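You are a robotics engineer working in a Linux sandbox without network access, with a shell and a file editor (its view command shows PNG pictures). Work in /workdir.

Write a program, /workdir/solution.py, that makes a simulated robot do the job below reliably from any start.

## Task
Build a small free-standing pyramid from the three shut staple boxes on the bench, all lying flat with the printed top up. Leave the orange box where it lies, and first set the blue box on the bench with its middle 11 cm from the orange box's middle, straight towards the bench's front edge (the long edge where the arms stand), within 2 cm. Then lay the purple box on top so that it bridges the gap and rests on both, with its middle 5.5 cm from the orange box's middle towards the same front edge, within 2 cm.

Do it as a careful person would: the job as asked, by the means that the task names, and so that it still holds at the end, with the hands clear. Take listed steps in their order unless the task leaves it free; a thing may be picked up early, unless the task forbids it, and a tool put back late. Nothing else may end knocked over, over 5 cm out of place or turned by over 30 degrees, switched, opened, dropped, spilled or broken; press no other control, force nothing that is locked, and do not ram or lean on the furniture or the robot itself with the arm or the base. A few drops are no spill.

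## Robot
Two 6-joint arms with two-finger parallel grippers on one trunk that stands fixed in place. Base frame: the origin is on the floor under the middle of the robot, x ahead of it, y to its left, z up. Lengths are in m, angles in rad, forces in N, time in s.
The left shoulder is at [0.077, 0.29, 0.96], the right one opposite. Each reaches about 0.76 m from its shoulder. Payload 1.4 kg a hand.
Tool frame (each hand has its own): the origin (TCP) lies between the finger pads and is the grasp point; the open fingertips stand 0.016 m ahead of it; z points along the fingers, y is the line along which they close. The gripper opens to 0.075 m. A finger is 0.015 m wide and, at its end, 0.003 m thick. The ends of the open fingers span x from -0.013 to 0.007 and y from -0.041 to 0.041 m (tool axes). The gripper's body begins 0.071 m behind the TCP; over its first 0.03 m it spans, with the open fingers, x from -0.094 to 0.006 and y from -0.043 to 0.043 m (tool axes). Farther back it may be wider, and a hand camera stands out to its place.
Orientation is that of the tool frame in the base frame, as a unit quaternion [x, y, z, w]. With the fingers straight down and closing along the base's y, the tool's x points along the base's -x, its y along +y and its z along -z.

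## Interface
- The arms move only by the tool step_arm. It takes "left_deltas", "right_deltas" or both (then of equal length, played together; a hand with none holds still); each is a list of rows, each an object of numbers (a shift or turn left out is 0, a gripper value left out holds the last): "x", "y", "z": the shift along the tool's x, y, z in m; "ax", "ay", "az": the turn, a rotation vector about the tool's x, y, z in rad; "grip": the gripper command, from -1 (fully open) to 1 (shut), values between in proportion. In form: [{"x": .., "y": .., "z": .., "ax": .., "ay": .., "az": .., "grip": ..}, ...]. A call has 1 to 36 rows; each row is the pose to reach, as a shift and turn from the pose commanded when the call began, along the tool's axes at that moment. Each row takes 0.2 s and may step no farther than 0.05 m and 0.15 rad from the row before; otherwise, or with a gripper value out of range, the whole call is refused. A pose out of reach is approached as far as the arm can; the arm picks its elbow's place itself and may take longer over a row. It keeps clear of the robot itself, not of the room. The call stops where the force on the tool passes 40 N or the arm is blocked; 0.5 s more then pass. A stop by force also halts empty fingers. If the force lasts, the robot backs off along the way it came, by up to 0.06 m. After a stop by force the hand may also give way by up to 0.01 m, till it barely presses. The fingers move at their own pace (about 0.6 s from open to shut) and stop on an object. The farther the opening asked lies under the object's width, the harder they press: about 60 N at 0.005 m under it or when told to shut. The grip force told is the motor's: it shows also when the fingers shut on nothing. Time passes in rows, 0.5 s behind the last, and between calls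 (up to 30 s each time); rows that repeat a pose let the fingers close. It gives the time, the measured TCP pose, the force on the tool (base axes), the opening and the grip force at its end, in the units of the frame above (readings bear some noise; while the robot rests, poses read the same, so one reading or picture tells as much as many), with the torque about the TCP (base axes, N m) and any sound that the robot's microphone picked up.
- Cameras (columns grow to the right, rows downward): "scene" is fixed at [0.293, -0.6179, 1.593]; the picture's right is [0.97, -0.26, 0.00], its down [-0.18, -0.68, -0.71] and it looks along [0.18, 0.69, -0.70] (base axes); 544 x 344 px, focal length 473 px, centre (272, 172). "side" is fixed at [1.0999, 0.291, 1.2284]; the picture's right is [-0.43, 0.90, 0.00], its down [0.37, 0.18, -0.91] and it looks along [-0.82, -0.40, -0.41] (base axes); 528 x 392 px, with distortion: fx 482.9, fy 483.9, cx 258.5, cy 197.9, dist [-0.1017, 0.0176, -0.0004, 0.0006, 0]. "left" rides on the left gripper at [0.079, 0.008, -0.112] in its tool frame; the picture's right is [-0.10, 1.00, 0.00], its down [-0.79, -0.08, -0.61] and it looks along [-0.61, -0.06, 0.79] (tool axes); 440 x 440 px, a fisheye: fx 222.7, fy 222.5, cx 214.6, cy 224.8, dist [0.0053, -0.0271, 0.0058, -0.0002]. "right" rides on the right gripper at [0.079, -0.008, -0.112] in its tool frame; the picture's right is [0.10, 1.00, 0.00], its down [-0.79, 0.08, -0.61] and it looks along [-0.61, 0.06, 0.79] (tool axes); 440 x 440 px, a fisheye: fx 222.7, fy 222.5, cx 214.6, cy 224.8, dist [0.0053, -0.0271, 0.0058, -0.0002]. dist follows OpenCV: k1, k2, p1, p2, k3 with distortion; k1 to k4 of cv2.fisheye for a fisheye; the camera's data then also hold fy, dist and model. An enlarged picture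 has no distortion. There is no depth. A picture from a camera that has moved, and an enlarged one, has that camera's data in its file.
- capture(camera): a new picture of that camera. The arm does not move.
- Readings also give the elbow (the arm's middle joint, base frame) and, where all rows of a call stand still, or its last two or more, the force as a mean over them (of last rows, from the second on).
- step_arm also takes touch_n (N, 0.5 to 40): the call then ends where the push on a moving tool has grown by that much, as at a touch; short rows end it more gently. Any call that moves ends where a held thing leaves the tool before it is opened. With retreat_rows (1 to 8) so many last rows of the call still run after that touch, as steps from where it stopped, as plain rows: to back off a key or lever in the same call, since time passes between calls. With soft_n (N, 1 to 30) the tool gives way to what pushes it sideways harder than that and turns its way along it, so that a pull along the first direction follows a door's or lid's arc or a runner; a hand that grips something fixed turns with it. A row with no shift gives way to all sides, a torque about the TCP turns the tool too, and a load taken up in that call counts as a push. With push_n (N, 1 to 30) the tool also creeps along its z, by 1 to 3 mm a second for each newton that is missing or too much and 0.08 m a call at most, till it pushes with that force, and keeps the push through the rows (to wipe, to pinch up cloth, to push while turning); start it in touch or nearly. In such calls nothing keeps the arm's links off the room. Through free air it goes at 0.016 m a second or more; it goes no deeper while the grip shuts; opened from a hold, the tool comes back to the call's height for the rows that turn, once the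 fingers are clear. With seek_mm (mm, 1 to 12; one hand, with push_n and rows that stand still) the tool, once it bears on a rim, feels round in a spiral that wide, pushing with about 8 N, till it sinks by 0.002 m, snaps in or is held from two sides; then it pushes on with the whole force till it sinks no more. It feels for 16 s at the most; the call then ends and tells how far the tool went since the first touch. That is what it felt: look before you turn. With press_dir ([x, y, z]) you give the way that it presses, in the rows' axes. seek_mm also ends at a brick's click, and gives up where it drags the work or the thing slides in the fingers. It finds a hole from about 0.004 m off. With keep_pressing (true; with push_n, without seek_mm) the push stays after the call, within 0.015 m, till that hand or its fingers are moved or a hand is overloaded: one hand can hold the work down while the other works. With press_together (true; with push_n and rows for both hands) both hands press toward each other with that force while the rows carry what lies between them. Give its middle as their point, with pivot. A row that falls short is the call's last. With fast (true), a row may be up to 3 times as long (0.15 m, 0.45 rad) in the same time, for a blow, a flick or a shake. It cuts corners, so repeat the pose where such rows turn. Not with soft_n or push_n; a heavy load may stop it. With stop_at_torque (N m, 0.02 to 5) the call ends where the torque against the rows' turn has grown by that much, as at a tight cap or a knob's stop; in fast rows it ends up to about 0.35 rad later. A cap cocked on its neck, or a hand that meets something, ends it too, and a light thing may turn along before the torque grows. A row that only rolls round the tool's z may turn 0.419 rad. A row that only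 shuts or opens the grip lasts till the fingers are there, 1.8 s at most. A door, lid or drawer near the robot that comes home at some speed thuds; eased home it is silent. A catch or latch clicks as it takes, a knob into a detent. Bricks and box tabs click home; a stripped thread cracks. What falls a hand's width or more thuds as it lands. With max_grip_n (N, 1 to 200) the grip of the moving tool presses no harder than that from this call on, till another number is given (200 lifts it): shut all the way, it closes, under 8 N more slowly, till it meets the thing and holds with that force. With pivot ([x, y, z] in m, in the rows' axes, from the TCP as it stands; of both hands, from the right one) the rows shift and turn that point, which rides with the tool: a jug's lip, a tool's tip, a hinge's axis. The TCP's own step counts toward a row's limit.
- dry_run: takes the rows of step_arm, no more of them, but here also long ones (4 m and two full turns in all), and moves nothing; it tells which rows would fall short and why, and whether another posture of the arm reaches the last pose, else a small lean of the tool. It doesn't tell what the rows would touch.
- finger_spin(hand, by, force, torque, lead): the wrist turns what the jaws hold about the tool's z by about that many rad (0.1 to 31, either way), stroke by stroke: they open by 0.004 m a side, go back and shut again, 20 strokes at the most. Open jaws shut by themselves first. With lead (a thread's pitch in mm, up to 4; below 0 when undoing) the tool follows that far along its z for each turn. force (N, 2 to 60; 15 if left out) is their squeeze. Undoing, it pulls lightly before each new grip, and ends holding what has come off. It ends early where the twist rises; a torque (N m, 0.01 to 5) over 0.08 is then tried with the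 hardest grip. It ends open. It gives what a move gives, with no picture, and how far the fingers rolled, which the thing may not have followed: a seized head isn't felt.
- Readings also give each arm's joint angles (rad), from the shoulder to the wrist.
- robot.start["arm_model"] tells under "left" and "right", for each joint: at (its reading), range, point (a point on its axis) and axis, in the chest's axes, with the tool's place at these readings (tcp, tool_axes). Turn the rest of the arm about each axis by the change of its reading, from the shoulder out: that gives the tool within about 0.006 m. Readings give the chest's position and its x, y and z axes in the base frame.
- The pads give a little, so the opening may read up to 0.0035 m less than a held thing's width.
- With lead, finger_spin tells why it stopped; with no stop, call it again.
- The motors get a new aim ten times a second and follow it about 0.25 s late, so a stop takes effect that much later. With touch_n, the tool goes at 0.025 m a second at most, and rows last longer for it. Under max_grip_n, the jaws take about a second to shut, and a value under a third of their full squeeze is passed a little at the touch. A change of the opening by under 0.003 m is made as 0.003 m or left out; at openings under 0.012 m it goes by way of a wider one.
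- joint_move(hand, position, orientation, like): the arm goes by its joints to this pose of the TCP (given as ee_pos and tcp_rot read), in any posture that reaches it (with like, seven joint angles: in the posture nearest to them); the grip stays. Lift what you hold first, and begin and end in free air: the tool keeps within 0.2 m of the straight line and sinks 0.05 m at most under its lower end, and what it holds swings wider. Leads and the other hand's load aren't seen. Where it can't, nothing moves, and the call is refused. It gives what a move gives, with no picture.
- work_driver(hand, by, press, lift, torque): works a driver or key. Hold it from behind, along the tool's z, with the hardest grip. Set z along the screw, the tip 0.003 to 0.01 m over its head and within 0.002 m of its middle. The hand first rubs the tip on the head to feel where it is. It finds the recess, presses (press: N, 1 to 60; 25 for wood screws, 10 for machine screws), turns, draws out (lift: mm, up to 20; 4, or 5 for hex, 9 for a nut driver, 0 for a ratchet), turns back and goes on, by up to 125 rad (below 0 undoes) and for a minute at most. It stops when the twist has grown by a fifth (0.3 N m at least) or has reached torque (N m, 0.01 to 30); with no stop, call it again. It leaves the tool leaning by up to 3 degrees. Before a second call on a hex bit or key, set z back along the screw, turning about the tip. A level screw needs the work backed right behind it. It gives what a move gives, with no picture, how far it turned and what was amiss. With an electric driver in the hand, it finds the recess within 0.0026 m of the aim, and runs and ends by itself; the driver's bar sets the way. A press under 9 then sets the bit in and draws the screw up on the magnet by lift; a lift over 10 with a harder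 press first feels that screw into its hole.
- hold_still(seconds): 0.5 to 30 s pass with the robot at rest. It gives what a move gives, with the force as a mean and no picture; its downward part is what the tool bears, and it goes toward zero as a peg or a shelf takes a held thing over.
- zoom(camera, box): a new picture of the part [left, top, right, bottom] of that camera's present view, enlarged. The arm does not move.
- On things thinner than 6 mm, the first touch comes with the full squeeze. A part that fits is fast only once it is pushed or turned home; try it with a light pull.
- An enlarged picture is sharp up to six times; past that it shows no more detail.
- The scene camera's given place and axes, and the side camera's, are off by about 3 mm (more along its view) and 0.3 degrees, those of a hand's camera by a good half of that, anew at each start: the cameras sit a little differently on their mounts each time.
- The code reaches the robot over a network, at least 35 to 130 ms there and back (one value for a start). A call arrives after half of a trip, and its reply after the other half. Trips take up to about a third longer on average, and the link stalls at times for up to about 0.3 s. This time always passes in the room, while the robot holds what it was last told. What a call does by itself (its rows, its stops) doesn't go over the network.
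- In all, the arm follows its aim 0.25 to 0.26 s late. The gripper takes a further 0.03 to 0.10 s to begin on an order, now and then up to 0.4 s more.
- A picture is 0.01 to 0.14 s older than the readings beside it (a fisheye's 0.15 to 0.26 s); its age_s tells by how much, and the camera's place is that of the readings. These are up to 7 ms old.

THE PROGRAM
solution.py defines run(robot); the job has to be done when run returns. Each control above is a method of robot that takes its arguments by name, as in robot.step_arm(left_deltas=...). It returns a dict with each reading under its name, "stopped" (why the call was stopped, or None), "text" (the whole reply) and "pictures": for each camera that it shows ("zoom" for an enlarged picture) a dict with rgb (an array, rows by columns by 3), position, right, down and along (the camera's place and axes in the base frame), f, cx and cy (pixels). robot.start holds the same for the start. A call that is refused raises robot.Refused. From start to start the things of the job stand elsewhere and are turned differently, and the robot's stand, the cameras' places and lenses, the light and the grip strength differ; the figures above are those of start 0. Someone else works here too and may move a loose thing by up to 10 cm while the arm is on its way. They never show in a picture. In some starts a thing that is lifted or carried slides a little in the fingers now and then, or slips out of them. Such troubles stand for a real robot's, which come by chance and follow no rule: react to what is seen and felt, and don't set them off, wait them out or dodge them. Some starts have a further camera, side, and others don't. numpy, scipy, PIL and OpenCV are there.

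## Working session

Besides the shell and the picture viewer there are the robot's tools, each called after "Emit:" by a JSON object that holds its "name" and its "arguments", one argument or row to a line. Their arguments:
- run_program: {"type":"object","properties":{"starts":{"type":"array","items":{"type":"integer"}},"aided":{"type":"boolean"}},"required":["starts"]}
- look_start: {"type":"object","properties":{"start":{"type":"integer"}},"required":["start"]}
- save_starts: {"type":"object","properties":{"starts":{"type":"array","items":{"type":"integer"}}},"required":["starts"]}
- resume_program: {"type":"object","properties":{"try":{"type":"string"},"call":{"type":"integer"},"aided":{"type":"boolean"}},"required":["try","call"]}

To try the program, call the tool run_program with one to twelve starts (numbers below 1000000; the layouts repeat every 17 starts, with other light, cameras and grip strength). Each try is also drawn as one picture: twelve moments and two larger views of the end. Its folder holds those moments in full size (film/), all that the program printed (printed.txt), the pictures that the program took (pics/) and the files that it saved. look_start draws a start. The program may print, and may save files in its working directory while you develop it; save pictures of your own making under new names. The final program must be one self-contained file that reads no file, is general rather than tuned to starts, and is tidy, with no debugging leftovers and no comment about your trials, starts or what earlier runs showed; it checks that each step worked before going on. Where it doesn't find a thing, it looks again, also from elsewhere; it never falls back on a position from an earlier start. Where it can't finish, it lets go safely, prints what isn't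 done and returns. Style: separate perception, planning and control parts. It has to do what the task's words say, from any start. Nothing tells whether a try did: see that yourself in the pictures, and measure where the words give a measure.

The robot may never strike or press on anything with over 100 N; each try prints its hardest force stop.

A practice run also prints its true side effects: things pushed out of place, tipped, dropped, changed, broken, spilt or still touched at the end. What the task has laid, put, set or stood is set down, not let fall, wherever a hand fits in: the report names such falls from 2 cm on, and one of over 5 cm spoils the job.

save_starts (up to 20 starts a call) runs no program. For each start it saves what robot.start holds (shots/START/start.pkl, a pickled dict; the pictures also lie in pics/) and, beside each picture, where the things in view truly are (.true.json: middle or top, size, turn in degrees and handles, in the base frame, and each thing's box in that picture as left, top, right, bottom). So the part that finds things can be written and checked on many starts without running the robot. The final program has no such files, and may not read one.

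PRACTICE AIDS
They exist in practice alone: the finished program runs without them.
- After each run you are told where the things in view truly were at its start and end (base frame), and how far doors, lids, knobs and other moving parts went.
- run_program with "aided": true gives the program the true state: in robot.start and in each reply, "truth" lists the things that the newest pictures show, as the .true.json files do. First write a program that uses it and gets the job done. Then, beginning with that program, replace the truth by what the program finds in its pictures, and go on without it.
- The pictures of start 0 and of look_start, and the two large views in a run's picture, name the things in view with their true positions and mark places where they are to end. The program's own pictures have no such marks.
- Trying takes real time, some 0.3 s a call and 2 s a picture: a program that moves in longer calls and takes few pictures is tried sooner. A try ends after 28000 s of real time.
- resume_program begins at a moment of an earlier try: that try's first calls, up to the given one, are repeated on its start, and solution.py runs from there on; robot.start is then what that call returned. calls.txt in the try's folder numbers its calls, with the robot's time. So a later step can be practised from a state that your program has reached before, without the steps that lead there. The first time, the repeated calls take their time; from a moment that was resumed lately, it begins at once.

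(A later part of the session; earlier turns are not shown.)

```bash
cd /workdir && cat src/e_ctrl.py src/f_job.py src/z_dev.py
```

```text
# ======================================================================================
# Control
# ======================================================================================

ROW_TIME, MAX_ROWS = 0.2, 34
FREE_SPEED, CARRY_SPEED, NEAR_SPEED = 0.2, 0.12, 0.05
GRIP_FORCE, TOUCH_FORCE = 7.5, 14
OPEN, SHUT = -1.0, 1.0


class Arm:
    """One arm. Its moves are given as true poses, and sent as steps from where it truly is."""

    def __init__(self, robot, hand, readings):
        self.robot, self.hand, self.readings = robot, hand, readings
        self.chain = Chain(robot.start, hand)
        self.error = np.eye(4)      # the true tool pose in the frame of the read one
        self.gripping = False

    @property
    def read_pose(self):
        axes = Rotation.from_quat(self.readings[f"{self.hand}_tcp_rot"]).as_matrix()
        return make_pose(self.readings[f"{self.hand}_ee_pos"], axes)

    @property
    def pose(self):
        return self.read_pose @ self.error

    @property
    def opening(self):
        return self.readings[f"{self.hand}_opening"]

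    @property
    def holds_box(self):
        return self.gripping and abs(self.opening - BOX[1]) < 0.007

    def is_plausible(self, correction):
        """Whether the hand can truly be that far from where it is read."""
        error = difference(correction @ self.read_pose, self.read_pose)
        return np.linalg.norm(error[:3]) < 0.045 and np.linalg.norm(error[3:]) < 14 * DEG

    def believe(self, correction):
        self.error = inverse(self.read_pose) @ correction @ self.read_pose

    def skeleton(self, pose):
        return self.chain.skeleton(pose @ inverse(self.error))

    def distance(self, pose):
        return np.linalg.norm(pose[:2, 3] - self.chain.points[0, :2])

    def _send(self, rows, **options):
        reply = self.robot.step_arm(**{f"{self.hand}_deltas": rows}, **options)
        self.readings.update(reply)
        return reply["stopped"]

    def move(self, target, speed, **options):
        """Goes straight to a pose, easing in and out. Returns why it was stopped, or None."""
        step = difference(inverse(self.pose) @ target, np.eye(4))
        seconds = max(np.linalg.norm(step[:3]) / speed, np.linalg.norm(step[3:]) / (0.3 + 1.5 * speed))
        count = int(np.ceil(1.5 * seconds / ROW_TIME + 1e-6))
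        if count > MAX_ROWS:
            halfway = moved(self.pose, *np.split(difference(target, self.pose) / 2, 2))
            return self.move(halfway, speed, **options) or self.move(target, speed, **options)
        parts = np.minimum(np.arange(1, count + 2) / count, 1)
        rows = [dict(zip(("x", "y", "z", "ax", "ay", "az"), map(float, step * part * part * (3 - 2 * part))))
                for part in parts]
        return self._send(rows, **options)

    def go(self, target, speed, tolerance=None):
        """A move through free air, repeated while the soft joints leave it short of the tolerance."""
        for _ in range(3):
            stopped = self.move(target, speed)
            if stopped:
                raise Trouble(f"the {self.hand} arm was stopped: {stopped}")
            if tolerance is None or np.linalg.norm(difference(target, self.pose)[:3]) < tolerance:
                break

    def creep(self, target):
        """Goes up or down to a pose in short steps, each aimed anew. Returns the height left.

        Where something holds the tool up, the steps that it did not follow are taken back,
        so that it does not spring aside when it comes free.
        """
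        way = UP if target[2, 3] > self.pose[2, 3] else -UP

        def ahead(pose):
            return (pose[:3, 3] - self.pose[:3, 3]) @ way

        ordered, touches = self.pose, 0
        for _ in range(20):
            left = ahead(target)
            if left < 0.001 or touches > 1 or ahead(ordered) > (0.006 if left < 0.003 else 0.022):
                break
            step = np.clip(left + 0.001, 0.004, 0.011)
            aim = moved(target, (step - left) * way)
            ordered = ordered @ inverse(self.pose) @ aim
            stopped = self.move(aim, NEAR_SPEED, touch_n=TOUCH_FORCE)
            followed = ahead(aim) < step / 2
            touches = touches + 1 if stopped and not followed else 0
            ordered = self.pose if stopped or followed else ordered
        if ahead(ordered) > 0.003:
            self.move(self.pose @ inverse(ordered) @ self.pose, NEAR_SPEED)
        return ahead(target)

    def wait(self):
        self._send([{}] * 4)

    def shut(self):
        self.gripping = True
        self._send([{"grip": SHUT}], max_grip_n=GRIP_FORCE)
        self._send([{"grip": SHUT}])

    def open(self):
        self.gripping = False
        for _ in range(3):
            self._send([{"grip": OPEN}])
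            if self.opening > BOX[1] + 0.008:
                break


# ======================================================================================
# The job
# ======================================================================================

class Job:
    MAX_ROUNDS = 14
    TRAVEL_HEIGHT = 0.09    # of an empty hand over the bench
    # Places (x, y to the arm's side, lean in degrees) from which the hands look for a missing box.
    VIEWPOINTS = ((0.36, 0.30, 0), (0.42, 0.16, 15), (0.42, 0.42, 15), (0.28, 0.20, -10))

    def __init__(self, robot):
        readings = dict(robot.start)
        self.arms = {hand: Arm(robot, hand, readings) for hand in HANDS}
        self.world = World(robot, self.arms)
        self.planner = Planner(self.world, self.arms)
        self.mishaps = (Trouble, robot.Refused, np.linalg.LinAlgError, cv2.error, ValueError)

    # ---- Empty hands ----

    def is_low(self, arm):
        return arm.pose[2, 3] < self.world.bench.height + self.TRAVEL_HEIGHT - 0.01

    def withdraw(self, arm):
        """Takes the fingers up past the box's sides, then back to where the camera sees it."""
        start = arm.pose
        arm.creep(moved(start, 0.03 * UP))
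        arm.go(moved(start, 0.13 * unit(UP - start[:3, 2])), FREE_SPEED)

    def travel(self, arm, target):
        """Takes an empty hand to a pose, high enough to pass over the boxes."""
        if self.is_low(arm):
            self.withdraw(arm)
        rise = max(self.world.bench.height + self.TRAVEL_HEIGHT - target[2, 3], 0)
        arm.go(moved(target, rise * UP), FREE_SPEED, 0.02)

    def find_boxes(self):
        """Surveys the bench, from other places as well if something is not found."""
        for viewpoint in (None, *self.VIEWPOINTS):
            if viewpoint:
                x, y, lean = viewpoint
                for arm, side in zip(self.arms.values(), (1, -1)):
                    z = max(arm.pose[2, 3], arm.chain.points[1, 2] + 0.04)
                    arm.go(make_pose((x, side * y, z), tool_axes(0, lean * DEG)), FREE_SPEED)
            missing = [f"the {name} box" for name in sorted(self.world.survey())]
            if self.world.bench is None or self.world.bench.front is None:
                missing.append("the bench's front edge")
            if not missing:
                return
        raise Trouble("not found: " + ", ".join(missing))

    def post_lookout(self, transfer):
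        """Puts the idle hand where it is out of the way and its camera sees the place."""
        box, target = self.world.boxes[transfer.name], self.planner.target(transfer)
        tools = [pose @ transfer.grasp for pose in (box, target)]
        site = target[:3, 3] if transfer.spot is not None else self.planner.goal("purple")[:3, 3]
        idle = other_hand(transfer.hand)
        lookout = self.planner.lookout(idle, site, tools + [backed_off(tool, BACK_OFF) for tool in tools])
        self.travel(self.arms[idle], lookout)

    # ---- Picking up ----

    def check_unmoved(self, before):
        for name, pose in before.items():
            change = difference(self.world.boxes[name], pose)
            if np.linalg.norm(change[:2]) > 0.02 or abs(change[5]) > 12 * DEG:
                raise Trouble(f"the {name} box has been moved")

    def aim(self, transfer, height, tolerance):
        """Brings the tool to a height over the grasp by its own camera. Tells if that saw the box."""
        arm, world, name = self.arms[transfer.hand], self.world, transfer.name
        before = {name: world.boxes[name]}
        for attempt in range(6):
            if not world.look([name], arm.hand):
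                return False
            self.check_unmoved(before)
            box = world.boxes[name]
            target = moved(box @ transfer.grasp, height * UP)
            error = difference(inverse(box) @ target, inverse(box) @ arm.pose)
            leeway = 1 + attempt / 6
            if (np.abs(error[:3]) < leeway * np.array(tolerance)).all() and np.linalg.norm(error[3:]) < leeway * 2.5 * DEG:
                return True
            arm.go(target, NEAR_SPEED)
        raise Trouble(f"the {arm.hand} hand does not get to the {name} box")

    def pick(self, transfer):
        arm, world, name = self.arms[transfer.hand], self.world, transfer.name
        before, over = dict(world.boxes), 0.038
        self.travel(arm, backed_off(world.boxes[name] @ transfer.grasp, BACK_OFF))
        if name not in world.look(NAMES, arm.hand, all_round=True):
            raise Trouble(f"the {name} box is out of sight")
        self.check_unmoved(before)
        arm.go(moved(world.boxes[name] @ transfer.grasp, over * UP), CARRY_SPEED)
        if not self.aim(transfer, over, (0.005, 0.002, 0.005)):
            raise Trouble(f"the {name} box is not under the hand")
        if arm.creep(world.boxes[name] @ transfer.grasp) > 0.008:
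            raise Trouble(f"the fingers do not get down round the {name} box")
        self.aim(transfer, 0, (0.006, 0.005, 0.004))
        arm.shut()
        if not arm.holds_box:
            raise Trouble(f"the fingers missed the {name} box")
        world.levels.pop(name, None)

    # ---- Carrying and setting down ----

    def move_held(self, transfer, pose):
        """Moves the held box to a pose, again while it is left too low or too high."""
        arm, boxes, name = self.arms[transfer.hand], self.world.boxes, transfer.name
        grasp = self.planner.present_grasp(transfer)
        for _ in range(3):
            stopped = arm.move(pose @ grasp, CARRY_SPEED if level_distance(pose, boxes[name]) > 0.03 else NEAR_SPEED)
            boxes[name] = arm.pose @ inverse(grasp)
            if not arm.holds_box:
                raise Trouble(f"the {name} box slipped out of the fingers")
            if stopped:
                raise Trouble(f"the {name} box was stopped on its way: {stopped}")
            if abs(boxes[name][2, 3] - pose[2, 3]) < 0.005:
                break

    def lower_held(self, transfer, place):
        arm, grasp = self.arms[transfer.hand], self.planner.present_grasp(transfer)
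        arm.creep(place @ grasp)
        self.world.boxes[transfer.name] = arm.pose @ inverse(grasp)

    def measure_held(self, transfer):
        """Measures the held box and the boxes near it or its place, in the same pictures."""
        world, name = self.world, transfer.name
        places = world.boxes[name], self.planner.target(transfer)
        near = [n for n in NAMES if min(level_distance(world.boxes[n], place) for place in places) < 0.2]
        world.look(near, transfer.hand, all_round=True, held=name)
        if not self.arms[transfer.hand].holds_box:
            raise Trouble(f"the {name} box slipped out of the fingers")

    def carry(self, transfer, watching=True):
        """Takes the held box, leg by leg, till it hovers right over its place."""
        boxes, planner, tolerance = self.world.boxes, self.planner, 0.003 if watching else 0.008
        for _ in range(16):
            leg = planner.next_leg(transfer)
            only_rises = level_distance(leg, boxes[transfer.name]) < 1e-6
            self.move_held(transfer, leg)
            if only_rises:
                continue
            if watching:
                self.measure_held(transfer)
                hindrance = planner.hindrance(transfer)
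                if hindrance:
                    raise Trouble(hindrance)
            if planner.hovers(transfer, tolerance):
                return
            if level_distance(leg, planner.target(transfer)) < 0.01:
                tolerance += 0.0005
        raise Trouble(f"the {transfer.name} box does not get to its place")

    def place(self, transfer):
        arm, planner = self.arms[transfer.hand], self.planner
        for _ in range(3):
            self.carry(transfer)
            self.lower_held(transfer, moved(planner.target(transfer), -0.001 * UP))
            self.measure_held(transfer)
            error = difference(planner.target(transfer), self.world.boxes[transfer.name])
            if np.linalg.norm(error[:2]) < 0.008 and abs(error[2]) < 0.005:
                arm.open()
                self.withdraw(arm)
                return
        raise Trouble(f"the {transfer.name} box does not come to rest in its place")

    def let_go(self, transfer, origin):
        """Sets down whatever the hand still holds, on the bare bench if it can, and frees the hand."""
        arm, boxes, name = self.arms[transfer.hand], self.world.boxes, transfer.name
        if arm.gripping:
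            arm.wait()
        if arm.holds_box:
            with suppress(*self.mishaps):
                self.world.look([name], arm.hand)
                transfer.spot = self.planner.refuge(transfer, origin)
                if level_distance(boxes[name], transfer.spot) > 0.005:
                    self.carry(transfer, watching=False)
        if arm.gripping and arm.opening > 0.008:
            fall = self.world.bench.level_z(0) - boxes[name][2, 3]
            self.lower_held(transfer, moved(boxes[name], (min(fall, 0) - 0.006) * UP))
            arm.open()
        if self.is_low(arm):
            self.withdraw(arm)
        if arm.gripping:
            arm.open()

    # ---- The whole ----

    def move_box(self, transfer):
        origin = self.world.boxes[transfer.name]
        try:
            self.post_lookout(transfer)
            self.pick(transfer)
            self.place(transfer)
        except self.mishaps:
            self.planner.note_failure(transfer)
            self.let_go(transfer, origin)
            raise

    def build(self):
        """Moves one box after the other till the cameras show the pyramid. Returns those left over."""
        unfinished, idle_rounds = ["blue", "purple"], 0
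        for rounds_left in range(self.MAX_ROUNDS, -1, -1):
            idle_rounds += 1
            try:
                self.find_boxes()
                unfinished = self.planner.unfinished()
                if not unfinished or not rounds_left:
                    break
                transfer = self.planner.next_transfer()
                if transfer is None:
                    raise Trouble(f"no hand can take the {unfinished[0]} box to its place")
                idle_rounds = 0
                self.move_box(transfer)
            except self.mishaps as mishap:
                print(f"Trouble: {mishap}")
            if idle_rounds == 3:
                break
        return unfinished


def run(robot):
    unfinished = Job(robot).build()
    for name in unfinished:
        print(f"Not done: the {name} box is not seen to lie in its place.")
    if not unfinished:
        print("Done: the blue box lies in front of the orange one, and the purple box bridges both.")


# ---- development logging (not part of the final program) ----
import pickle as _pk, time as _tm
_LOG=[]; _FITS=[]; _S={}
def _f(a,k=1000,n=1): return '['+' '.join(f'{v*k:.{n}f}' for v in a)+']'
def _p6(d): return _f(d[:3])+_f(d[3:],1/DEG)
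def _wrap(cls,name,after=None,before=None):
    orig=getattr(cls,name)
    def w(self,*a,**k):
        if before: before(self,*a,**k)
        r=orig(self,*a,**k)
        if after: after(self,r,*a,**k)
        return r
    setattr(cls,name,w)
def _mv(self,r,target,speed,**k):
    R=self.readings
    print(f"  t{R['time_s']:.1f} {self.hand[0]} move->{_f(target[:3,3],n=0)} err {_p6(difference(self.pose,target))} F{R[self.hand+'_force']} el {R[self.hand+'_joint angles'][3]:.2f} op {R[self.hand+'_opening']} gf {R[self.hand+'_grasp_force']}",'touch' if k else '',(r or '')[:110],*[f'{a}={b}' for a,b in _S.pop('extra',[])])
_wrap(Arm,'move',_mv)
_os=Arm._send
def _send2(self,rows,**o):
    reply=self.robot.step_arm(**{f"{self.hand}_deltas": rows}, **o)
    self.readings.update(reply)
    for l in reply['text'].split('\n'):
        if not l.startswith(('time_s','left','right','chest','stopped')): print('    NOTE',l[:200])
    return reply['stopped']
Arm._send=_send2
_wrap(Arm,'shut',lambda s,r:print('  shut',s.readings[s.hand+'_opening'],s.readings[s.hand+'_grasp_force'],s.readings[s.hand+'_force']))
_wrap(Arm,'open',lambda s,r:print('  open',s.readings[s.hand+'_opening'],s.readings[s.hand+'_force']))
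def _ad(self,r,sightings,*a):
    print('  LOOK',' '.join(f"{s.picture.camera[:2]}:{s.name[0]}({s.match:.2f},{s.lettering:.2f},{s.seen:.1f})" for s in sightings))
    for n in sorted({s.name for s in sightings}):
        b=self.boxes[n]; near=[f"in {h[0]} tool {_f((inverse(b)@A.pose)[:3,3])} lean {np.degrees(np.arctan2((inverse(b)@A.pose)[0,2],-(inverse(b)@A.pose)[2,2])):.1f}" for h,A in self.arms.items() if np.linalg.norm(A.pose[:3,3]-b[:3,3])<0.05]
        print('     ',n,_p6(difference(b,np.eye(4))),'lv',self.levels.get(n),*near)
    print('      E',*[h[0]+_p6(difference(self.arms[h].pose,self.arms[h].read_pose)) for h in HANDS if any(s.picture.camera==h for s in sightings)])
_wrap(World,'_adopt',_ad)
_wrap(World,'survey',lambda s,r,**k:print('SURVEY missing',r,'z',s.bench and round(s.bench.height,4),'front',s.bench and s.bench.front is not None and _f(s.bench.front),'t',s.arms['left'].readings['time_s'],'cpu %.0f'%_tm.process_time()))
_wrap(Arm,'creep',lambda s,r,t:print('  crept, left %.1f'%(r*1000)))
_wrap(Planner,'next_transfer',lambda s,r:print('TRANSFER',r and (r.name,r.hand,'lean %.0f'%(np.degrees(np.arccos(-r.grasp[2,2]))),_f(r.grasp[:3,3]),r.turned,r.spot is not None and _f(r.spot[:3,3]))))
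_op=Picture.__init__
def _pi(self,camera,data,correction=np.eye(4)):
    _op(self,camera,data,correction); self.idx=len(_LOG); _LOG.append((camera,{k:(v if k!='rgb' else cv2.imencode('.png',v)[1]) for k,v in data.items()},correction))
Picture.__init__=_pi
_ot=track_box
def track_box(picture,name,guess,hiders=()):
    r=_ot(picture,name,guess,hiders); _FITS.append((picture.idx,name,guess,list(hiders),None if r is None else r.pose)); return r
_run=run
import builtins as _b
_OUT=[]
def print(*a):
    l=' '.join(map(str,a)); _OUT.append(l)
    if not l.startswith((' ','SURVEY','TRANSFER')): _b.print(l)
def run(robot):
    if 'noside' in _OPT: robot.start['pictures'].pop('side',None)
    try: _run(robot)
    finally:
        _pk.dump((_LOG,_FITS),open('fits.pkl','wb')); open('log.txt','w').write('\n'.join(_OUT)+'\n')
```

Emit:
{"name": "run_program", "arguments": {
  "starts": [31,32,33,35,37,38,39,40,41,42]
}}

```text
start 31: the program ran to its end; ended at 101 s after 99 calls; force stops 0; side effects: none; picture: runs/011_start31/film.png
truly, at the start (base frame, m): stock staple box middle [0.504, -0.184, 0.795], turned -90.0 degrees; main bench top [0.76, -0.46, 0.78], turned -90.0 degrees; stock staple box middle [0.466, 0.152, 0.795], turned -90.0 degrees; stock staple box flap middle [0.418, 0.152, 0.798], turned to -0.0 degrees (shut 0.0, open 90.0); seat wadding middle [0.279, -0.779, 0.841], its own corners [[0.355, -0.63, 0.852], [0.181, -0.9, 0.854], [0.181, -0.957, 0.829], [0.392, -0.611, 0.829]], 86% lying open; stock staple box flap middle [0.566, -0.047, 0.798], turned to -0.0 degrees (shut 0.0, open 90.0); stock staple box flap middle [0.456, -0.184, 0.798], turned to -0.0 degrees (shut 0.0, open 90.0); stock staple box middle [0.614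, -0.047, 0.795], turned -90.0 degrees; staple strip middle [0.629, -0.452, 0.783], turned 172.0 degrees; staple strip middle [0.635, -0.464, 0.788], turned -155.0 degrees
truly, at the end (base frame, m): stock staple box middle [0.504, -0.049, 0.795], turned -89.0 degrees; main bench top [0.76, -0.46, 0.78], turned -90.0 degrees; stock staple box middle [0.558, -0.048, 0.825], turned -90.0 degrees; stock staple box flap middle [0.51, -0.048, 0.828], turned to -0.0 degrees (shut 0.0, open 90.0); stock staple box flap middle [0.456, -0.049, 0.798], turned to -0.0 degrees (shut 0.0, open 90.0); stock staple box flap middle [0.566, -0.047, 0.798], turned to -0.0 degrees (shut 0.0, open 90.0); stock staple box middle [0.614, -0.047, 0.795], turned -90.0 degrees; staple strip middle [0.629, -0.452, 0.783], turned 172.0 degrees; staple strip middle [0.635, -0.464, 0.788], turned -155.0 degrees; staple strip middle [0.663, -0.405, 0.783], turned 143.0 degrees; staple strip middle [0.646, -0.475, 0.789], turned -153.0 degrees; staple strip middle [0.673, -0.463, 0.783], turned 172.0 degrees; staple strip middle [0.66, -0.485, 0.783], turned 177.0 degrees; staple strip middle [0.646, -0.509, 0.783], turned -174.0 degrees; staple strip middle [0.658, -0.523, 0.787], turned -135.0 degrees
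truly, parts that move: stock staple box flap turns from 0 (shut) to 90 (open) degrees: -0 at the start, -0 to -0 on the way, -0 at the end; stock staple box flap turns from 0 (shut) to 90 (open) degrees: -0 at the start, -0 to -0 on the way, -0 at the end; stock staple box flap turns from 0 (shut) to 90 (open) degrees: -0 at the start, -0 to -0 on the way, -0 at the end; magazine cover slides from 0 (shut) to 95 (open) mm: 0 at the start, 0 to 0 on the way, 0 at the end; stapler trigger turns from 0 (shut) to 17 (open) degrees: -0 at the start, -0 to -0 on the way, -0 at the end; stock staple box flap turns from 0 (shut) to 90 (open) degrees: -0 at the start, -0 to -0 on the way, -0 at the end; stock staple box flap turns from 0 (shut) to 90 (open) degrees: -0 at the start, -0 to -0 on the way, -0 at the end; stock staple box flap turns from 0 (shut) to 90 (open) degrees: -0 at the start, -0 to -0 on the way, -0 at the end
Done: the blue box lies in front of the orange one, and the purple box bridges both.

start 32: the program ran to its end; ended at 105 s after 101 calls; force stops 0; side effects: none; picture: runs/011_start32/film.png
truly, at the start (base frame, m): stock staple box middle [0.425, -0.141, 0.795], turned -90.0 degrees; main bench top [0.81, -0.46, 0.78], turned -90.0 degrees; stock staple box middle [0.389, 0.252, 0.795], turned -90.0 degrees; stock staple box flap middle [0.341, 0.252, 0.798], turned to -0.0 degrees (shut 0.0, open 90.0); stock staple box flap middle [0.495, 0.114, 0.798], turned to -0.0 degrees (shut 0.0, open 90.0); stock staple box flap middle [0.377, -0.141, 0.798], turned to -0.0 degrees (shut 0.0, open 90.0); stock staple box middle [0.543, 0.114, 0.795], turned -90.0 degrees; seat wadding middle [0.329, -0.779, 0.841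], its own corners [[0.405, -0.63, 0.852], [0.231, -0.9, 0.854], [0.231, -0.957, 0.829], [0.442, -0.611, 0.829]], 86% lying open; staple strip middle [0.679, -0.452, 0.783], turned 172.0 degrees; staple strip middle [0.685, -0.464, 0.788], turned -155.0 degrees; staple strip middle [0.696, -0.475, 0.789], turned -153.0 degrees
truly, at the end (base frame, m): stock staple box middle [0.432, 0.114, 0.795], turned -90.0 degrees; main bench top [0.81, -0.46, 0.78], turned -90.0 degrees; stock staple box middle [0.491, 0.113, 0.825], turned -91.0 degrees; stock staple box flap middle [0.443, 0.114, 0.828], turned to -0.0 degrees (shut 0.0, open 90.0); stock staple box flap middle [0.495, 0.114, 0.798], turned to -0.0 degrees (shut 0.0, open 90.0); stock staple box middle [0.543, 0.114, 0.795], turned -90.0 degrees; stock staple box flap middle [0.384, 0.114, 0.798], turned to -0.0 degrees (shut 0.0, open 90.0)
truly, parts that move: stock staple box flap turns from 0 (shut) to 90 (open) degrees: -0 at the start, -0 to -0 on the way, -0 at the end; stock staple box flap turns from 0 (shut) to 90 (open) degrees: -0 at the start, -0 to -0 on the way, -0 at the end; stock staple box flap turns from 0 (shut) to 90 (open) degrees: -0 at the start, -0 to -0 on the way, -0 at the end; magazine cover slides from 0 (shut) to 95 (open) mm: 0 at the start, 0 to 0 on the way, 0 at the end; stapler trigger turns from 0 (shut) to 17 (open) degrees: -0 at the start, -0 to -0 on the way, -0 at the end; orange stapler catch slides from 0 (shut) to 10 (open) mm: -0 at the start, -0 to -0 on the way, -0 at the end; stock staple box flap turns from 0 (shut) to 90 (open) degrees: -0 at the start, -0 to -0 on the way, -0 at the end; stock staple box flap turns from 0 (shut) to 90 (open) degrees: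 -0 at the start, -0 to -0 on the way, -0 at the end
Done: the blue box lies in front of the orange one, and the purple box bridges both.

start 33: the program ran to its end; ended at 121 s after 117 calls; force stops 0; side effects: none; picture: runs/011_start33/film.png
truly, at the start (base frame, m): stock staple box middle [0.335, 0.02, 0.795], turned -90.0 degrees; main bench top [0.71, -0.41, 0.78], turned -90.0 degrees; stock staple box middle [0.379, 0.281, 0.795], turned -90.0 degrees; stock staple box flap middle [0.287, 0.02, 0.798], turned to -0.0 degrees (shut 0.0, open 90.0); stock staple box flap middle [0.331, 0.281, 0.798], turned to -0.0 degrees (shut 0.0, open 90.0); stock staple box flap middle [0.48, 0.181, 0.798], turned to -0.0 degrees (shut 0.0, open 90.0); stock staple box middle [0.528, 0.181, 0.795], turned -90.0 degrees; magazine cover middle [0.595, 0.557, 0.813], slid to 0.0 (shut 0.0, open 0.095); stapler trigger middle [0.629, 0.516, 0.803], turned to -0.0 degrees (shut 0.0, open 17.0); air stapler middle [0.646, 0.565, 0.803], turned 88.0 degrees
truly, at the end (base frame, m): stock staple box middle [0.419, 0.18, 0.795], turned -90.0 degrees; main bench top [0.71, -0.41, 0.78], turned -90.0 degrees; stock staple box middle [0.475, 0.184, 0.825], turned -89.0 degrees; stock staple box flap middle [0.427, 0.183, 0.828], turned to -0.0 degrees (shut 0.0, open 90.0); stock staple box flap middle [0.48, 0.181, 0.798], turned to 0.5 degrees (shut 0.0, open 90.0); stock staple box middle [0.528, 0.181, 0.795], turned -90.0 degrees; stock staple box flap middle [0.371, 0.18, 0.798], turned to -0.0 degrees (shut 0.0, open 90.0); stapler trigger middle [0.629, 0.516, 0.803], turned to -0.0 degrees (shut 0.0, open 17.0); air stapler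 middle [0.646, 0.565, 0.803], turned 88.0 degrees; magazine cover middle [0.595, 0.557, 0.813], slid to 0.0 (shut 0.0, open 0.095); staple strip middle [0.613, -0.355, 0.783], turned 143.0 degrees
truly, parts that move: stock staple box flap turns from 0 (shut) to 90 (open) degrees: -0 at the start, -0 to -0 on the way, -0 at the end; stock staple box flap turns from 0 (shut) to 90 (open) degrees: -0 at the start, -0 to -0 on the way, -0 at the end; stock staple box flap turns from 0 (shut) to 90 (open) degrees: -0 at the start, -0 to 0.5 on the way, 0.5 at the end; magazine cover slides from 0 (shut) to 95 (open) mm: 0 at the start, 0 to 0 on the way, 0 at the end; stapler trigger turns from 0 (shut) to 17 (open) degrees: -0 at the start, -0 to -0 on the way, -0 at the end; stock staple box flap turns from 0 (shut) to 90 (open) degrees: -0 at the start, -0 to -0 on the way, -0 at the end; stock staple box flap turns from 0 (shut) to 90 (open) degrees: -0 at the start, -0 to -0 on the way, -0 at the end; stock staple box flap turns from 0 (shut) to 90 (open) degrees: -0 at the start, -0 to -0 on the way, -0 at the end
Done: the blue box lies in front of the orange one, and the purple box bridges both.

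start 35: the program ran to its end; ended at 105 s after 99 calls; force stops 0; side effects: none; picture: runs/011_start35/film.png
truly, at the start (base frame, m): stock staple box middle [0.476, -0.018, 0.795], turned -90.0 degrees; main bench top [0.81, -0.46, 0.78], turned -90.0 degrees; stock staple box middle [0.456, 0.374, 0.795], turned -90.0 degrees; stock staple box flap middle [0.408, 0.374, 0.798], turned to -0.0 degrees (shut 0.0, open 90.0); stock staple box flap middle [0.428, -0.018, 0.798], turned to -0.0 degrees (shut 0.0, open 90.0); stock staple box flap middle [0.635, 0.192, 0.798], turned to -0.0 degrees (shut 0.0, open 90.0); seat wadding middle [0.329, -0.779, 0.841], its own corners [[0.405, -0.63, 0.852], [0.231, -0.9, 0.854], [0.231, -0.957, 0.829], [0.442, -0.611, 0.829]], 86% lying open; staple strip middle [0.679, -0.452, 0.783], turned 172.0 degrees; staple strip middle [0.685, -0.464, 0.788], turned -155.0 degrees; stock staple box middle [0.683, 0.192, 0.795], turned -90.0 degrees; staple strip middle [0.696, -0.475, 0.789], turned -153.0 degrees; staple strip middle [0.713, -0.405, 0.783], turned 143.0 degrees
truly, at the end (base frame, m): stock staple box middle [0.578, 0.194, 0.795], turned -91.0 degrees; main bench top [0.81, -0.46, 0.78], turned -90.0 degrees; stock staple box middle [0.631, 0.191, 0.825], turned -90.0 degrees; stock staple box flap middle [0.583, 0.191, 0.828], turned to -0.0 degrees (shut 0.0, open 90.0); stock staple box flap middle [0.635, 0.192, 0.798], turned to -0.0 degrees (shut 0.0, open 90.0); stock staple box flap middle [0.53, 0.195, 0.798], turned to -0.0 degrees (shut 0.0, open 90.0); stock staple box middle [0.683, 0.192, 0.795], turned -90.0 degrees; stapler trigger middle [0.729, 0.466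, 0.803], turned to -0.0 degrees (shut 0.0, open 17.0); magazine cover middle [0.695, 0.507, 0.813], slid to 0.0 (shut 0.0, open 0.095); air stapler middle [0.746, 0.515, 0.803], turned 88.0 degrees; orange stapler catch middle [0.721, 0.583, 0.816], slid to -0.0 (shut 0.0, open 0.01)
truly, parts that move: stock staple box flap turns from 0 (shut) to 90 (open) degrees: -0 at the start, -0 to -0 on the way, -0 at the end; stock staple box flap turns from 0 (shut) to 90 (open) degrees: -0 at the start, -0 to -0 on the way, -0 at the end; stock staple box flap turns from 0 (shut) to 90 (open) degrees: -0 at the start, -0 to -0 on the way, -0 at the end; stock staple box flap turns from 0 (shut) to 90 (open) degrees: -0 at the start, -0 to -0 on the way, -0 at the end; stock staple box flap turns from 0 (shut) to 90 (open) degrees: -0 at the start, -0 to -0 on the way, -0 at the end; stock staple box flap turns from 0 (shut) to 90 (open) degrees: -0 at the start, -0 to -0 on the way, -0 at the end; stock staple box flap turns from 0 (shut) to 90 (open) degrees: -0 at the start, -0 to -0 on the way, -0 at the end; stapler trigger turns from 0 (shut) to 17 (open) degrees: -0 at the start, -0 to -0 on the way, -0 at the end
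Done: the blue box lies in front of the orange one, and the purple box bridges both.

start 37: the program ran to its end; ended at 207 s after 212 calls; force stops 0; side effects: none; picture: runs/011_start37/film.png
truly, at the start (base frame, m): stock staple box middle [0.405, -0.373, 0.795], turned -90.0 degrees; main bench top [0.76, -0.46, 0.78], turned -90.0 degrees; stock staple box middle [0.384, 0.07, 0.795], turned -90.0 degrees; stock staple box flap middle [0.336, 0.07, 0.798], turned to -0.0 degrees (shut 0.0, open 90.0); stock staple box flap middle [0.357, -0.373, 0.798], turned to -0.0 degrees (shut 0.0, open 90.0); seat wadding middle [0.279, -0.779, 0.841], its own corners [[0.355, -0.63, 0.852], [0.181, -0.9, 0.854], [0.181, -0.957, 0.829], [0.392, -0.611, 0.829]], 86% lying open; stock staple box flap middle [0.571, -0.094, 0.798], turned to -0.0 degrees (shut 0.0, open 90.0); stock staple box middle [0.619, -0.094, 0.795], turned -90.0 degrees
truly, at the end (base frame, m): stock staple box middle [0.405, -0.373, 0.795], turned -90.0 degrees; main bench top [0.76, -0.46, 0.78], turned -90.0 degrees; stock staple box middle [0.384, 0.07, 0.795], turned -90.0 degrees; stock staple box flap middle [0.357, -0.373, 0.798], turned to -0.0 degrees (shut 0.0, open 90.0); stock staple box flap middle [0.336, 0.07, 0.798], turned to -0.0 degrees (shut 0.0, open 90.0); staple strip middle [0.629, -0.452, 0.783], turned 172.0 degrees; staple strip middle [0.635, -0.464, 0.788], turned -155.0 degrees; staple strip middle [0.646, -0.475, 0.789], turned -153.0 degrees; staple strip middle [0.663, -0.405, 0.783], turned 143.0 degrees; staple strip middle [0.646, -0.509, 0.783], turned -174.0 degrees; staple strip middle [0.66, -0.485, 0.783], turned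 177.0 degrees; staple strip middle [0.673, -0.463, 0.783], turned 172.0 degrees; staple strip middle [0.658, -0.523, 0.787], turned -135.0 degrees; stock staple box flap middle [0.571, -0.094, 0.798], turned to -0.0 degrees (shut 0.0, open 90.0); stock staple box middle [0.619, -0.094, 0.795], turned -90.0 degrees; seat wadding middle [0.279, -0.779, 0.841], its own corners [[0.355, -0.63, 0.852], [0.181, -0.9, 0.854], [0.181, -0.957, 0.829], [0.392, -0.611, 0.829]], 86% lying open
truly, parts that move: stock staple box flap turns from 0 (shut) to 90 (open) degrees: -0 at the start, -0 to -0 on the way, -0 at the end; stock staple box flap turns from 0 (shut) to 90 (open) degrees: -0 at the start, -0 to -0 on the way, -0 at the end; stock staple box flap turns from 0 (shut) to 90 (open) degrees: -0 at the start, -0 to -0 on the way, -0 at the end; stapler trigger turns from 0 (shut) to 17 (open) degrees: -0 at the start, -0 to -0 on the way, -0 at the end
Trouble: the blue box is not under the hand
Trouble: the blue box is not under the hand
Trouble: the blue box is not under the hand
Trouble: the blue box is not under the hand
Trouble: the blue box is not under the hand
Trouble: the blue box is not under the hand
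Trouble: the blue box is not under the hand
Trouble: the blue box is not under the hand
Trouble: the blue box is not under the hand
Trouble: the blue box is not under the hand
Trouble: the blue box is not under the hand
Trouble: the blue box is not under the hand
Trouble: the blue box is not under the hand
Trouble: the blue box is not under the hand
Not done: the blue box is not seen to lie in its place.
Not done: the purple box is not seen to lie in its place.

start 38: the program ran to its end; ended at 91 s after 93 calls; force stops 0; side effects: none; picture: runs/011_start38/film.png
truly, at the start (base frame, m): stock staple box middle [0.367, -0.278, 0.795], turned -90.0 degrees; main bench top [0.81, -0.51, 0.78], turned -90.0 degrees; stock staple box middle [0.408, 0.036, 0.795], turned -90.0 degrees; stock staple box flap middle [0.36, 0.036, 0.798], turned to -0.0 degrees (shut 0.0, open 90.0); stock staple box flap middle [0.319, -0.278, 0.798], turned to -0.0 degrees (shut 0.0, open 90.0); stock staple box flap middle [0.514, -0.143, 0.798], turned to -0.0 degrees (shut 0.0, open 90.0); stock staple box middle [0.562, -0.143, 0.795], turned -90.0 degrees
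truly, at the end (base frame, m): stock staple box middle [0.452, -0.143, 0.795], turned -90.0 degrees; main bench top [0.81, -0.51, 0.78], turned -90.0 degrees; stock staple box middle [0.51, -0.145, 0.825], turned -89.0 degrees; stock staple box flap middle [0.462, -0.146, 0.828], turned to -0.0 degrees (shut 0.0, open 90.0); stock staple box flap middle [0.514, -0.143, 0.798], turned to -0.0 degrees (shut 0.0, open 90.0); stock staple box flap middle [0.404, -0.143, 0.798], turned to -0.0 degrees (shut 0.0, open 90.0); stock staple box middle [0.562, -0.143, 0.795], turned -90.0 degrees; staple strip middle [0.713, -0.455, 0.783], turned 143.0 degrees; staple strip middle [0.679, -0.502, 0.783], turned 172.0 degrees; staple strip middle [0.685, -0.514, 0.788], turned -155.0 degrees
truly, parts that move: stock staple box flap turns from 0 (shut) to 90 (open) degrees: -0 at the start, -0 to -0 on the way, -0 at the end; stock staple box flap turns from 0 (shut) to 90 (open) degrees: -0 at the start, -0 to -0 on the way, -0 at the end; stock staple box flap turns from 0 (shut) to 90 (open) degrees: -0 at the start, -0 to -0 on the way, -0 at the end; stock staple box flap turns from 0 (shut) to 90 (open) degrees: -0 at the start, -0 to -0 on the way, -0 at the end; stock staple box flap turns from 0 (shut) to 90 (open) degrees: -0 at the start, -0 to -0 on the way, -0 at the end; stock staple box flap turns from 0 (shut) to 90 (open) degrees: -0 at the start, -0 to -0 on the way, -0 at the end; stock staple box flap turns from 0 (shut) to 90 (open) degrees: -0 at the start, -0 to -0 on the way, -0 at the end; stock staple box flap turns from 0 (shut) to 90 (open) degrees: -0 at the start, -0 to -0 on the way, -0 at the end
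Done: the blue box lies in front of the orange one, and the purple box bridges both.

start 39: the program ran to its end; ended at 99 s after 98 calls; force stops 0; side effects: none; picture: runs/011_start39/film.png
truly, at the start (base frame, m): stock staple box middle [0.323, -0.328, 0.795], turned -90.0 degrees; main bench top [0.71, -0.46, 0.78], turned -90.0 degrees; stock staple box middle [0.302, 0.198, 0.795], turned -90.0 degrees; stock staple box flap middle [0.254, 0.198, 0.798], turned to -0.0 degrees (shut 0.0, open 90.0); stock staple box flap middle [0.41, 0.034, 0.798], turned to -0.0 degrees (shut 0.0, open 90.0); stock staple box middle [0.458, 0.034, 0.795], turned -90.0 degrees; stock staple box flap middle [0.275, -0.328, 0.798], turned to -0.0 degrees (shut 0.0, open 90.0)
truly, at the end (base frame, m): stock staple box middle [0.35, 0.035, 0.795], turned -89.0 degrees; main bench top [0.71, -0.46, 0.78], turned -90.0 degrees; stock staple box middle [0.4, 0.032, 0.825], turned -90.0 degrees; stock staple box flap middle [0.352, 0.032, 0.828], turned to -0.0 degrees (shut 0.0, open 90.0); stock staple box flap middle [0.41, 0.034, 0.798], turned to 0.2 degrees (shut 0.0, open 90.0); stock staple box middle [0.458, 0.034, 0.795], turned -90.0 degrees; stock staple box flap middle [0.301, 0.034, 0.798], turned to -0.0 degrees (shut 0.0, open 90.0); staple strip middle [0.613, -0.405, 0.783], turned 143.0 degrees; staple strip middle [0.579, -0.452, 0.783], turned 172.0 degrees; staple strip middle [0.585, -0.464, 0.788], turned -155.0 degrees; staple strip middle [0.596, -0.475, 0.789], turned -153.0 degrees; staple strip middle [0.623, -0.463, 0.783], turned 172.0 degrees; staple strip middle [0.61, -0.485, 0.783], turned 177.0 degrees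; staple strip middle [0.596, -0.509, 0.783], turned -174.0 degrees; staple strip middle [0.608, -0.523, 0.787], turned -135.0 degrees
truly, parts that move: stock staple box flap turns from 0 (shut) to 90 (open) degrees: -0 at the start, -0 to -0 on the way, -0 at the end; stock staple box flap turns from 0 (shut) to 90 (open) degrees: -0 at the start, -0 to -0 on the way, -0 at the end; stock staple box flap turns from 0 (shut) to 90 (open) degrees: -0 at the start, -0 to -0 on the way, -0 at the end; magazine cover slides from 0 (shut) to 95 (open) mm: 0 at the start, 0 to 0 on the way, 0 at the end; stapler trigger turns from 0 (shut) to 17 (open) degrees: -0 at the start, -0 to -0 on the way, -0 at the end; orange stapler catch slides from 0 (shut) to 10 (open) mm: -0 at the start, -0 to -0 on the way, -0 at the end; stock staple box flap turns from 0 (shut) to 90 (open) degrees: -0 at the start, -0 to -0 on the way, -0 at the end; stock staple box flap turns from 0 (shut) to 90 (open) degrees: -0 at the start, -0 to -0 on the way, -0 at the end
Done: the blue box lies in front of the orange one, and the purple box bridges both.

start 40: the program ran to its end; ended at 114 s after 109 calls; force stops 0; side effects: none; picture: runs/011_start40/film.png
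truly, at the start (base frame, m): stock staple box middle [0.299, -0.348, 0.795], turned -90.0 degrees; main bench top [0.71, -0.46, 0.78], turned -90.0 degrees; stock staple box middle [0.302, 0.068, 0.795], turned -90.0 degrees; stock staple box flap middle [0.254, 0.068, 0.798], turned to -0.0 degrees (shut 0.0, open 90.0); stock staple box flap middle [0.251, -0.348, 0.798], turned to -0.0 degrees (shut 0.0, open 90.0); stock staple box flap middle [0.458, -0.148, 0.798], turned to -0.0 degrees (shut 0.0, open 90.0); stock staple box middle [0.506, -0.148, 0.795], turned -90.0 degrees; staple strip middle [0.579, -0.452, 0.783], turned 172.0 degrees; staple strip middle [0.585, -0.464, 0.788], turned -155.0 degrees; staple strip middle [0.613, -0.405, 0.783], turned 143.0 degrees; staple strip middle [0.596, -0.475, 0.789], turned -153.0 degrees; staple strip middle [0.61, -0.485, 0.783], turned 177.0 degrees; staple strip middle [0.623, -0.463, 0.783], turned 172.0 degrees; staple strip middle [0.596, -0.509, 0.783], turned -174.0 degrees; staple strip middle [0.608, -0.523, 0.787], turned -135.0 degrees
truly, at the end (base frame, m): stock staple box middle [0.396, -0.147, 0.795], turned -90.0 degrees; main bench top [0.71, -0.46, 0.78], turned -90.0 degrees; stock staple box middle [0.451, -0.154, 0.825], turned -89.0 degrees; stock staple box flap middle [0.403, -0.154, 0.828], turned to -0.0 degrees (shut 0.0, open 90.0); stock staple box flap middle [0.458, -0.148, 0.798], turned to 0.6 degrees (shut 0.0, open 90.0); stock staple box middle [0.506, -0.148, 0.795], turned -90.0 degrees; stock staple box flap middle [0.348, -0.148, 0.798], turned to -0.0 degrees (shut 0.0, open 90.0); staple strip middle [0.613, -0.405, 0.783], turned 143.0 degrees; magazine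 cover middle [0.595, 0.507, 0.813], slid to 0.0 (shut 0.0, open 0.095); staple strip middle [0.579, -0.452, 0.783], turned 172.0 degrees; stapler trigger middle [0.629, 0.466, 0.803], turned to -0.0 degrees (shut 0.0, open 17.0); staple strip middle [0.585, -0.464, 0.788], turned -155.0 degrees; air stapler middle [0.646, 0.515, 0.803], turned 88.0 degrees; staple strip middle [0.596, -0.475, 0.789], turned -153.0 degrees; staple strip middle [0.623, -0.463, 0.783], turned 172.0 degrees; staple strip middle [0.61, -0.485, 0.783], turned 177.0 degrees
truly, parts that move: stock staple box flap turns from 0 (shut) to 90 (open) degrees: -0 at the start, -0 to -0 on the way, -0 at the end; stock staple box flap turns from 0 (shut) to 90 (open) degrees: -0 at the start, -0 to -0 on the way, -0 at the end; stock staple box flap turns from 0 (shut) to 90 (open) degrees: -0 at the start, -0 to 0.6 on the way, 0.6 at the end; stock staple box flap turns from 0 (shut) to 90 (open) degrees: -0 at the start, -0 to -0 on the way, -0 at the end; stock staple box flap turns from 0 (shut) to 90 (open) degrees: -0 at the start, -0 to -0 on the way, -0 at the end; stock staple box flap turns from 0 (shut) to 90 (open) degrees: -0 at the start, -0 to -0 on the way, -0 at the end; stock staple box flap turns from 0 (shut) to 90 (open) degrees: -0 at the start, -0 to -0 on the way, -0 at the end; stock staple box flap turns from 0 (shut) to 90 (open) degrees: -0 at the start, -0 to -0 on the way, -0 at the end
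Done: the blue box lies in front of the orange one, and the purple box bridges both.

start 41: the program ran to its end; ended at 109 s after 110 calls; force stops 0; side effects: none; picture: runs/011_start41/film.png
truly, at the start (base frame, m): stock staple box middle [0.398, -0.318, 0.795], turned -90.0 degrees; main bench top [0.76, -0.46, 0.78], turned -90.0 degrees; stock staple box middle [0.356, 0.161, 0.795], turned -90.0 degrees; stock staple box flap middle [0.308, 0.161, 0.798], turned to -0.0 degrees (shut 0.0, open 90.0); stock staple box flap middle [0.35, -0.318, 0.798], turned to -0.0 degrees (shut 0.0, open 90.0); stock staple box flap middle [0.488, -0.074, 0.798], turned to -0.0 degrees (shut 0.0, open 90.0); seat wadding middle [0.279, -0.779, 0.841], its own corners [[0.355, -0.63, 0.852], [0.181, -0.9, 0.854], [0.181, -0.957, 0.829], [0.392, -0.611, 0.829]], 86% lying open; stock staple box middle [0.536, -0.074, 0.795], turned -90.0 degrees
truly, at the end (base frame, m): stock staple box middle [0.424, -0.073, 0.795], turned -89.0 degrees; main bench top [0.76, -0.46, 0.78], turned -90.0 degrees; stock staple box middle [0.484, -0.078, 0.825], turned -90.0 degrees; stock staple box flap middle [0.436, -0.078, 0.828], turned to -0.0 degrees (shut 0.0, open 90.0); stock staple box flap middle [0.488, -0.074, 0.798], turned to -0.0 degrees (shut 0.0, open 90.0); stock staple box flap middle [0.376, -0.074, 0.798], turned to -0.0 degrees (shut 0.0, open 90.0); stock staple box middle [0.536, -0.074, 0.795], turned -90.0 degrees; staple strip middle [0.629, -0.452, 0.783], turned 172.0 degrees; staple strip middle [0.635, -0.464, 0.788], turned -155.0 degrees; staple strip middle [0.663, -0.405, 0.783], turned 143.0 degrees; staple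 strip middle [0.646, -0.475, 0.789], turned -153.0 degrees; staple strip middle [0.673, -0.463, 0.783], turned 172.0 degrees; staple strip middle [0.66, -0.485, 0.783], turned 177.0 degrees; staple strip middle [0.646, -0.509, 0.783], turned -174.0 degrees; staple strip middle [0.658, -0.523, 0.787], turned -135.0 degrees
truly, parts that move: stock staple box flap turns from 0 (shut) to 90 (open) degrees: -0 at the start, -0 to -0 on the way, -0 at the end; stock staple box flap turns from 0 (shut) to 90 (open) degrees: -0 at the start, -0 to -0 on the way, -0 at the end; stock staple box flap turns from 0 (shut) to 90 (open) degrees: -0 at the start, -0 to -0 on the way, -0 at the end; stock staple box flap turns from 0 (shut) to 90 (open) degrees: -0 at the start, -0 to -0 on the way, -0 at the end; stock staple box flap turns from 0 (shut) to 90 (open) degrees: -0 at the start, -0 to -0 on the way, -0 at the end; stock staple box flap turns from 0 (shut) to 90 (open) degrees: -0 at the start, -0 to -0 on the way, -0 at the end; stock staple box flap turns from 0 (shut) to 90 (open) degrees: -0 at the start, -0 to -0 on the way, -0 at the end; stock staple box flap turns from 0 (shut) to 90 (open) degrees: -0 at the start, -0 to -0 on the way, -0 at the end
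Done: the blue box lies in front of the orange one, and the purple box bridges both.

start 42: the program ran to its end; ended at 96 s after 89 calls; force stops 0; side effects: none; picture: runs/011_start42/film.png
truly, at the start (base frame, m): stock staple box middle [0.414, 0.052, 0.795], turned -90.0 degrees; main bench top [0.76, -0.41, 0.78], turned -90.0 degrees; stock staple box middle [0.404, 0.512, 0.795], turned -90.0 degrees; stock staple box flap middle [0.356, 0.512, 0.798], turned to -0.0 degrees (shut 0.0, open 90.0); stock staple box flap middle [0.474, 0.32, 0.798], turned to -0.0 degrees (shut 0.0, open 90.0); stock staple box middle [0.522, 0.32, 0.795], turned -90.0 degrees; stock staple box flap middle [0.366, 0.052, 0.798], turned to -0.0 degrees (shut 0.0, open 90.0); staple strip middle [0.629, -0.402, 0.783], turned 172.0 degrees; staple strip middle [0.635, -0.414, 0.788], turned -155.0 degrees; staple strip middle [0.646, -0.425, 0.789], turned -153.0 degrees; staple strip middle [0.663, -0.355, 0.783], turned 143.0 degrees; staple strip middle [0.646, -0.459, 0.783], turned -174.0 degrees; staple strip middle [0.658, -0.473, 0.787], turned -135.0 degrees; staple strip middle [0.673, -0.413, 0.783], turned 172.0 degrees; seat wadding middle [0.279, -0.729, 0.841], its own corners [[0.355, -0.58, 0.852], [0.181, -0.85, 0.854], [0.181, -0.907, 0.829], [0.392, -0.561, 0.829]], 86% lying open; magazine cover middle [0.645, 0.557, 0.813], slid to 0.0 (shut 0.0, open 0.095)
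truly, at the end (base frame, m): stock staple box middle [0.414, 0.319, 0.795], turned -90.0 degrees; main bench top [0.76, -0.41, 0.78], turned -90.0 degrees; stock staple box middle [0.466, 0.317, 0.825], turned -91.0 degrees; stock staple box flap middle [0.418, 0.317, 0.828], turned to -0.0 degrees (shut 0.0, open 90.0); stock staple box flap middle [0.474, 0.32, 0.798], turned to -0.0 degrees (shut 0.0, open 90.0); stock staple box middle [0.522, 0.32, 0.795], turned -90.0 degrees; stock staple box flap middle [0.366, 0.319, 0.798], turned to -0.0 degrees (shut 0.0, open 90.0); stapler trigger middle [0.679, 0.516, 0.803], turned to -0.0 degrees (shut 0.0, open 17.0); magazine cover middle [0.645, 0.557, 0.813], slid to 0.0 (shut 0.0, open 0.095); air stapler middle [0.696, 0.565, 0.803], turned 88.0 degrees; orange stapler catch middle [0.671, 0.633, 0.816], slid to -0.0 (shut 0.0, open 0.01)
truly, parts that move: stock staple box flap turns from 0 (shut) to 90 (open) degrees: -0 at the start, -0 to -0 on the way, -0 at the end; stock staple box flap turns from 0 (shut) to 90 (open) degrees: -0 at the start, -0 to -0 on the way, -0 at the end; stock staple box flap turns from 0 (shut) to 90 (open) degrees: -0 at the start, -0 to -0 on the way, -0 at the end; magazine cover slides from 0 (shut) to 95 (open) mm: 0 at the start, 0 to 0 on the way, 0 at the end; stock staple box flap turns from 0 (shut) to 90 (open) degrees: -0 at the start, -0 to -0 on the way, -0 at the end; stock staple box flap turns from 0 (shut) to 90 (open) degrees: -0 at the start, -0 to -0 on the way, -0 at the end; stock staple box flap turns from 0 (shut) to 90 (open) degrees: -0 at the start, -0 to -0 on the way, -0 at the end; stock staple box flap turns from 0 (shut) to 90 (open) degrees: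 -0 at the start, -0 to -0 on the way, -0 at the end
Done: the blue box lies in front of the orange one, and the purple box bridges both.
```

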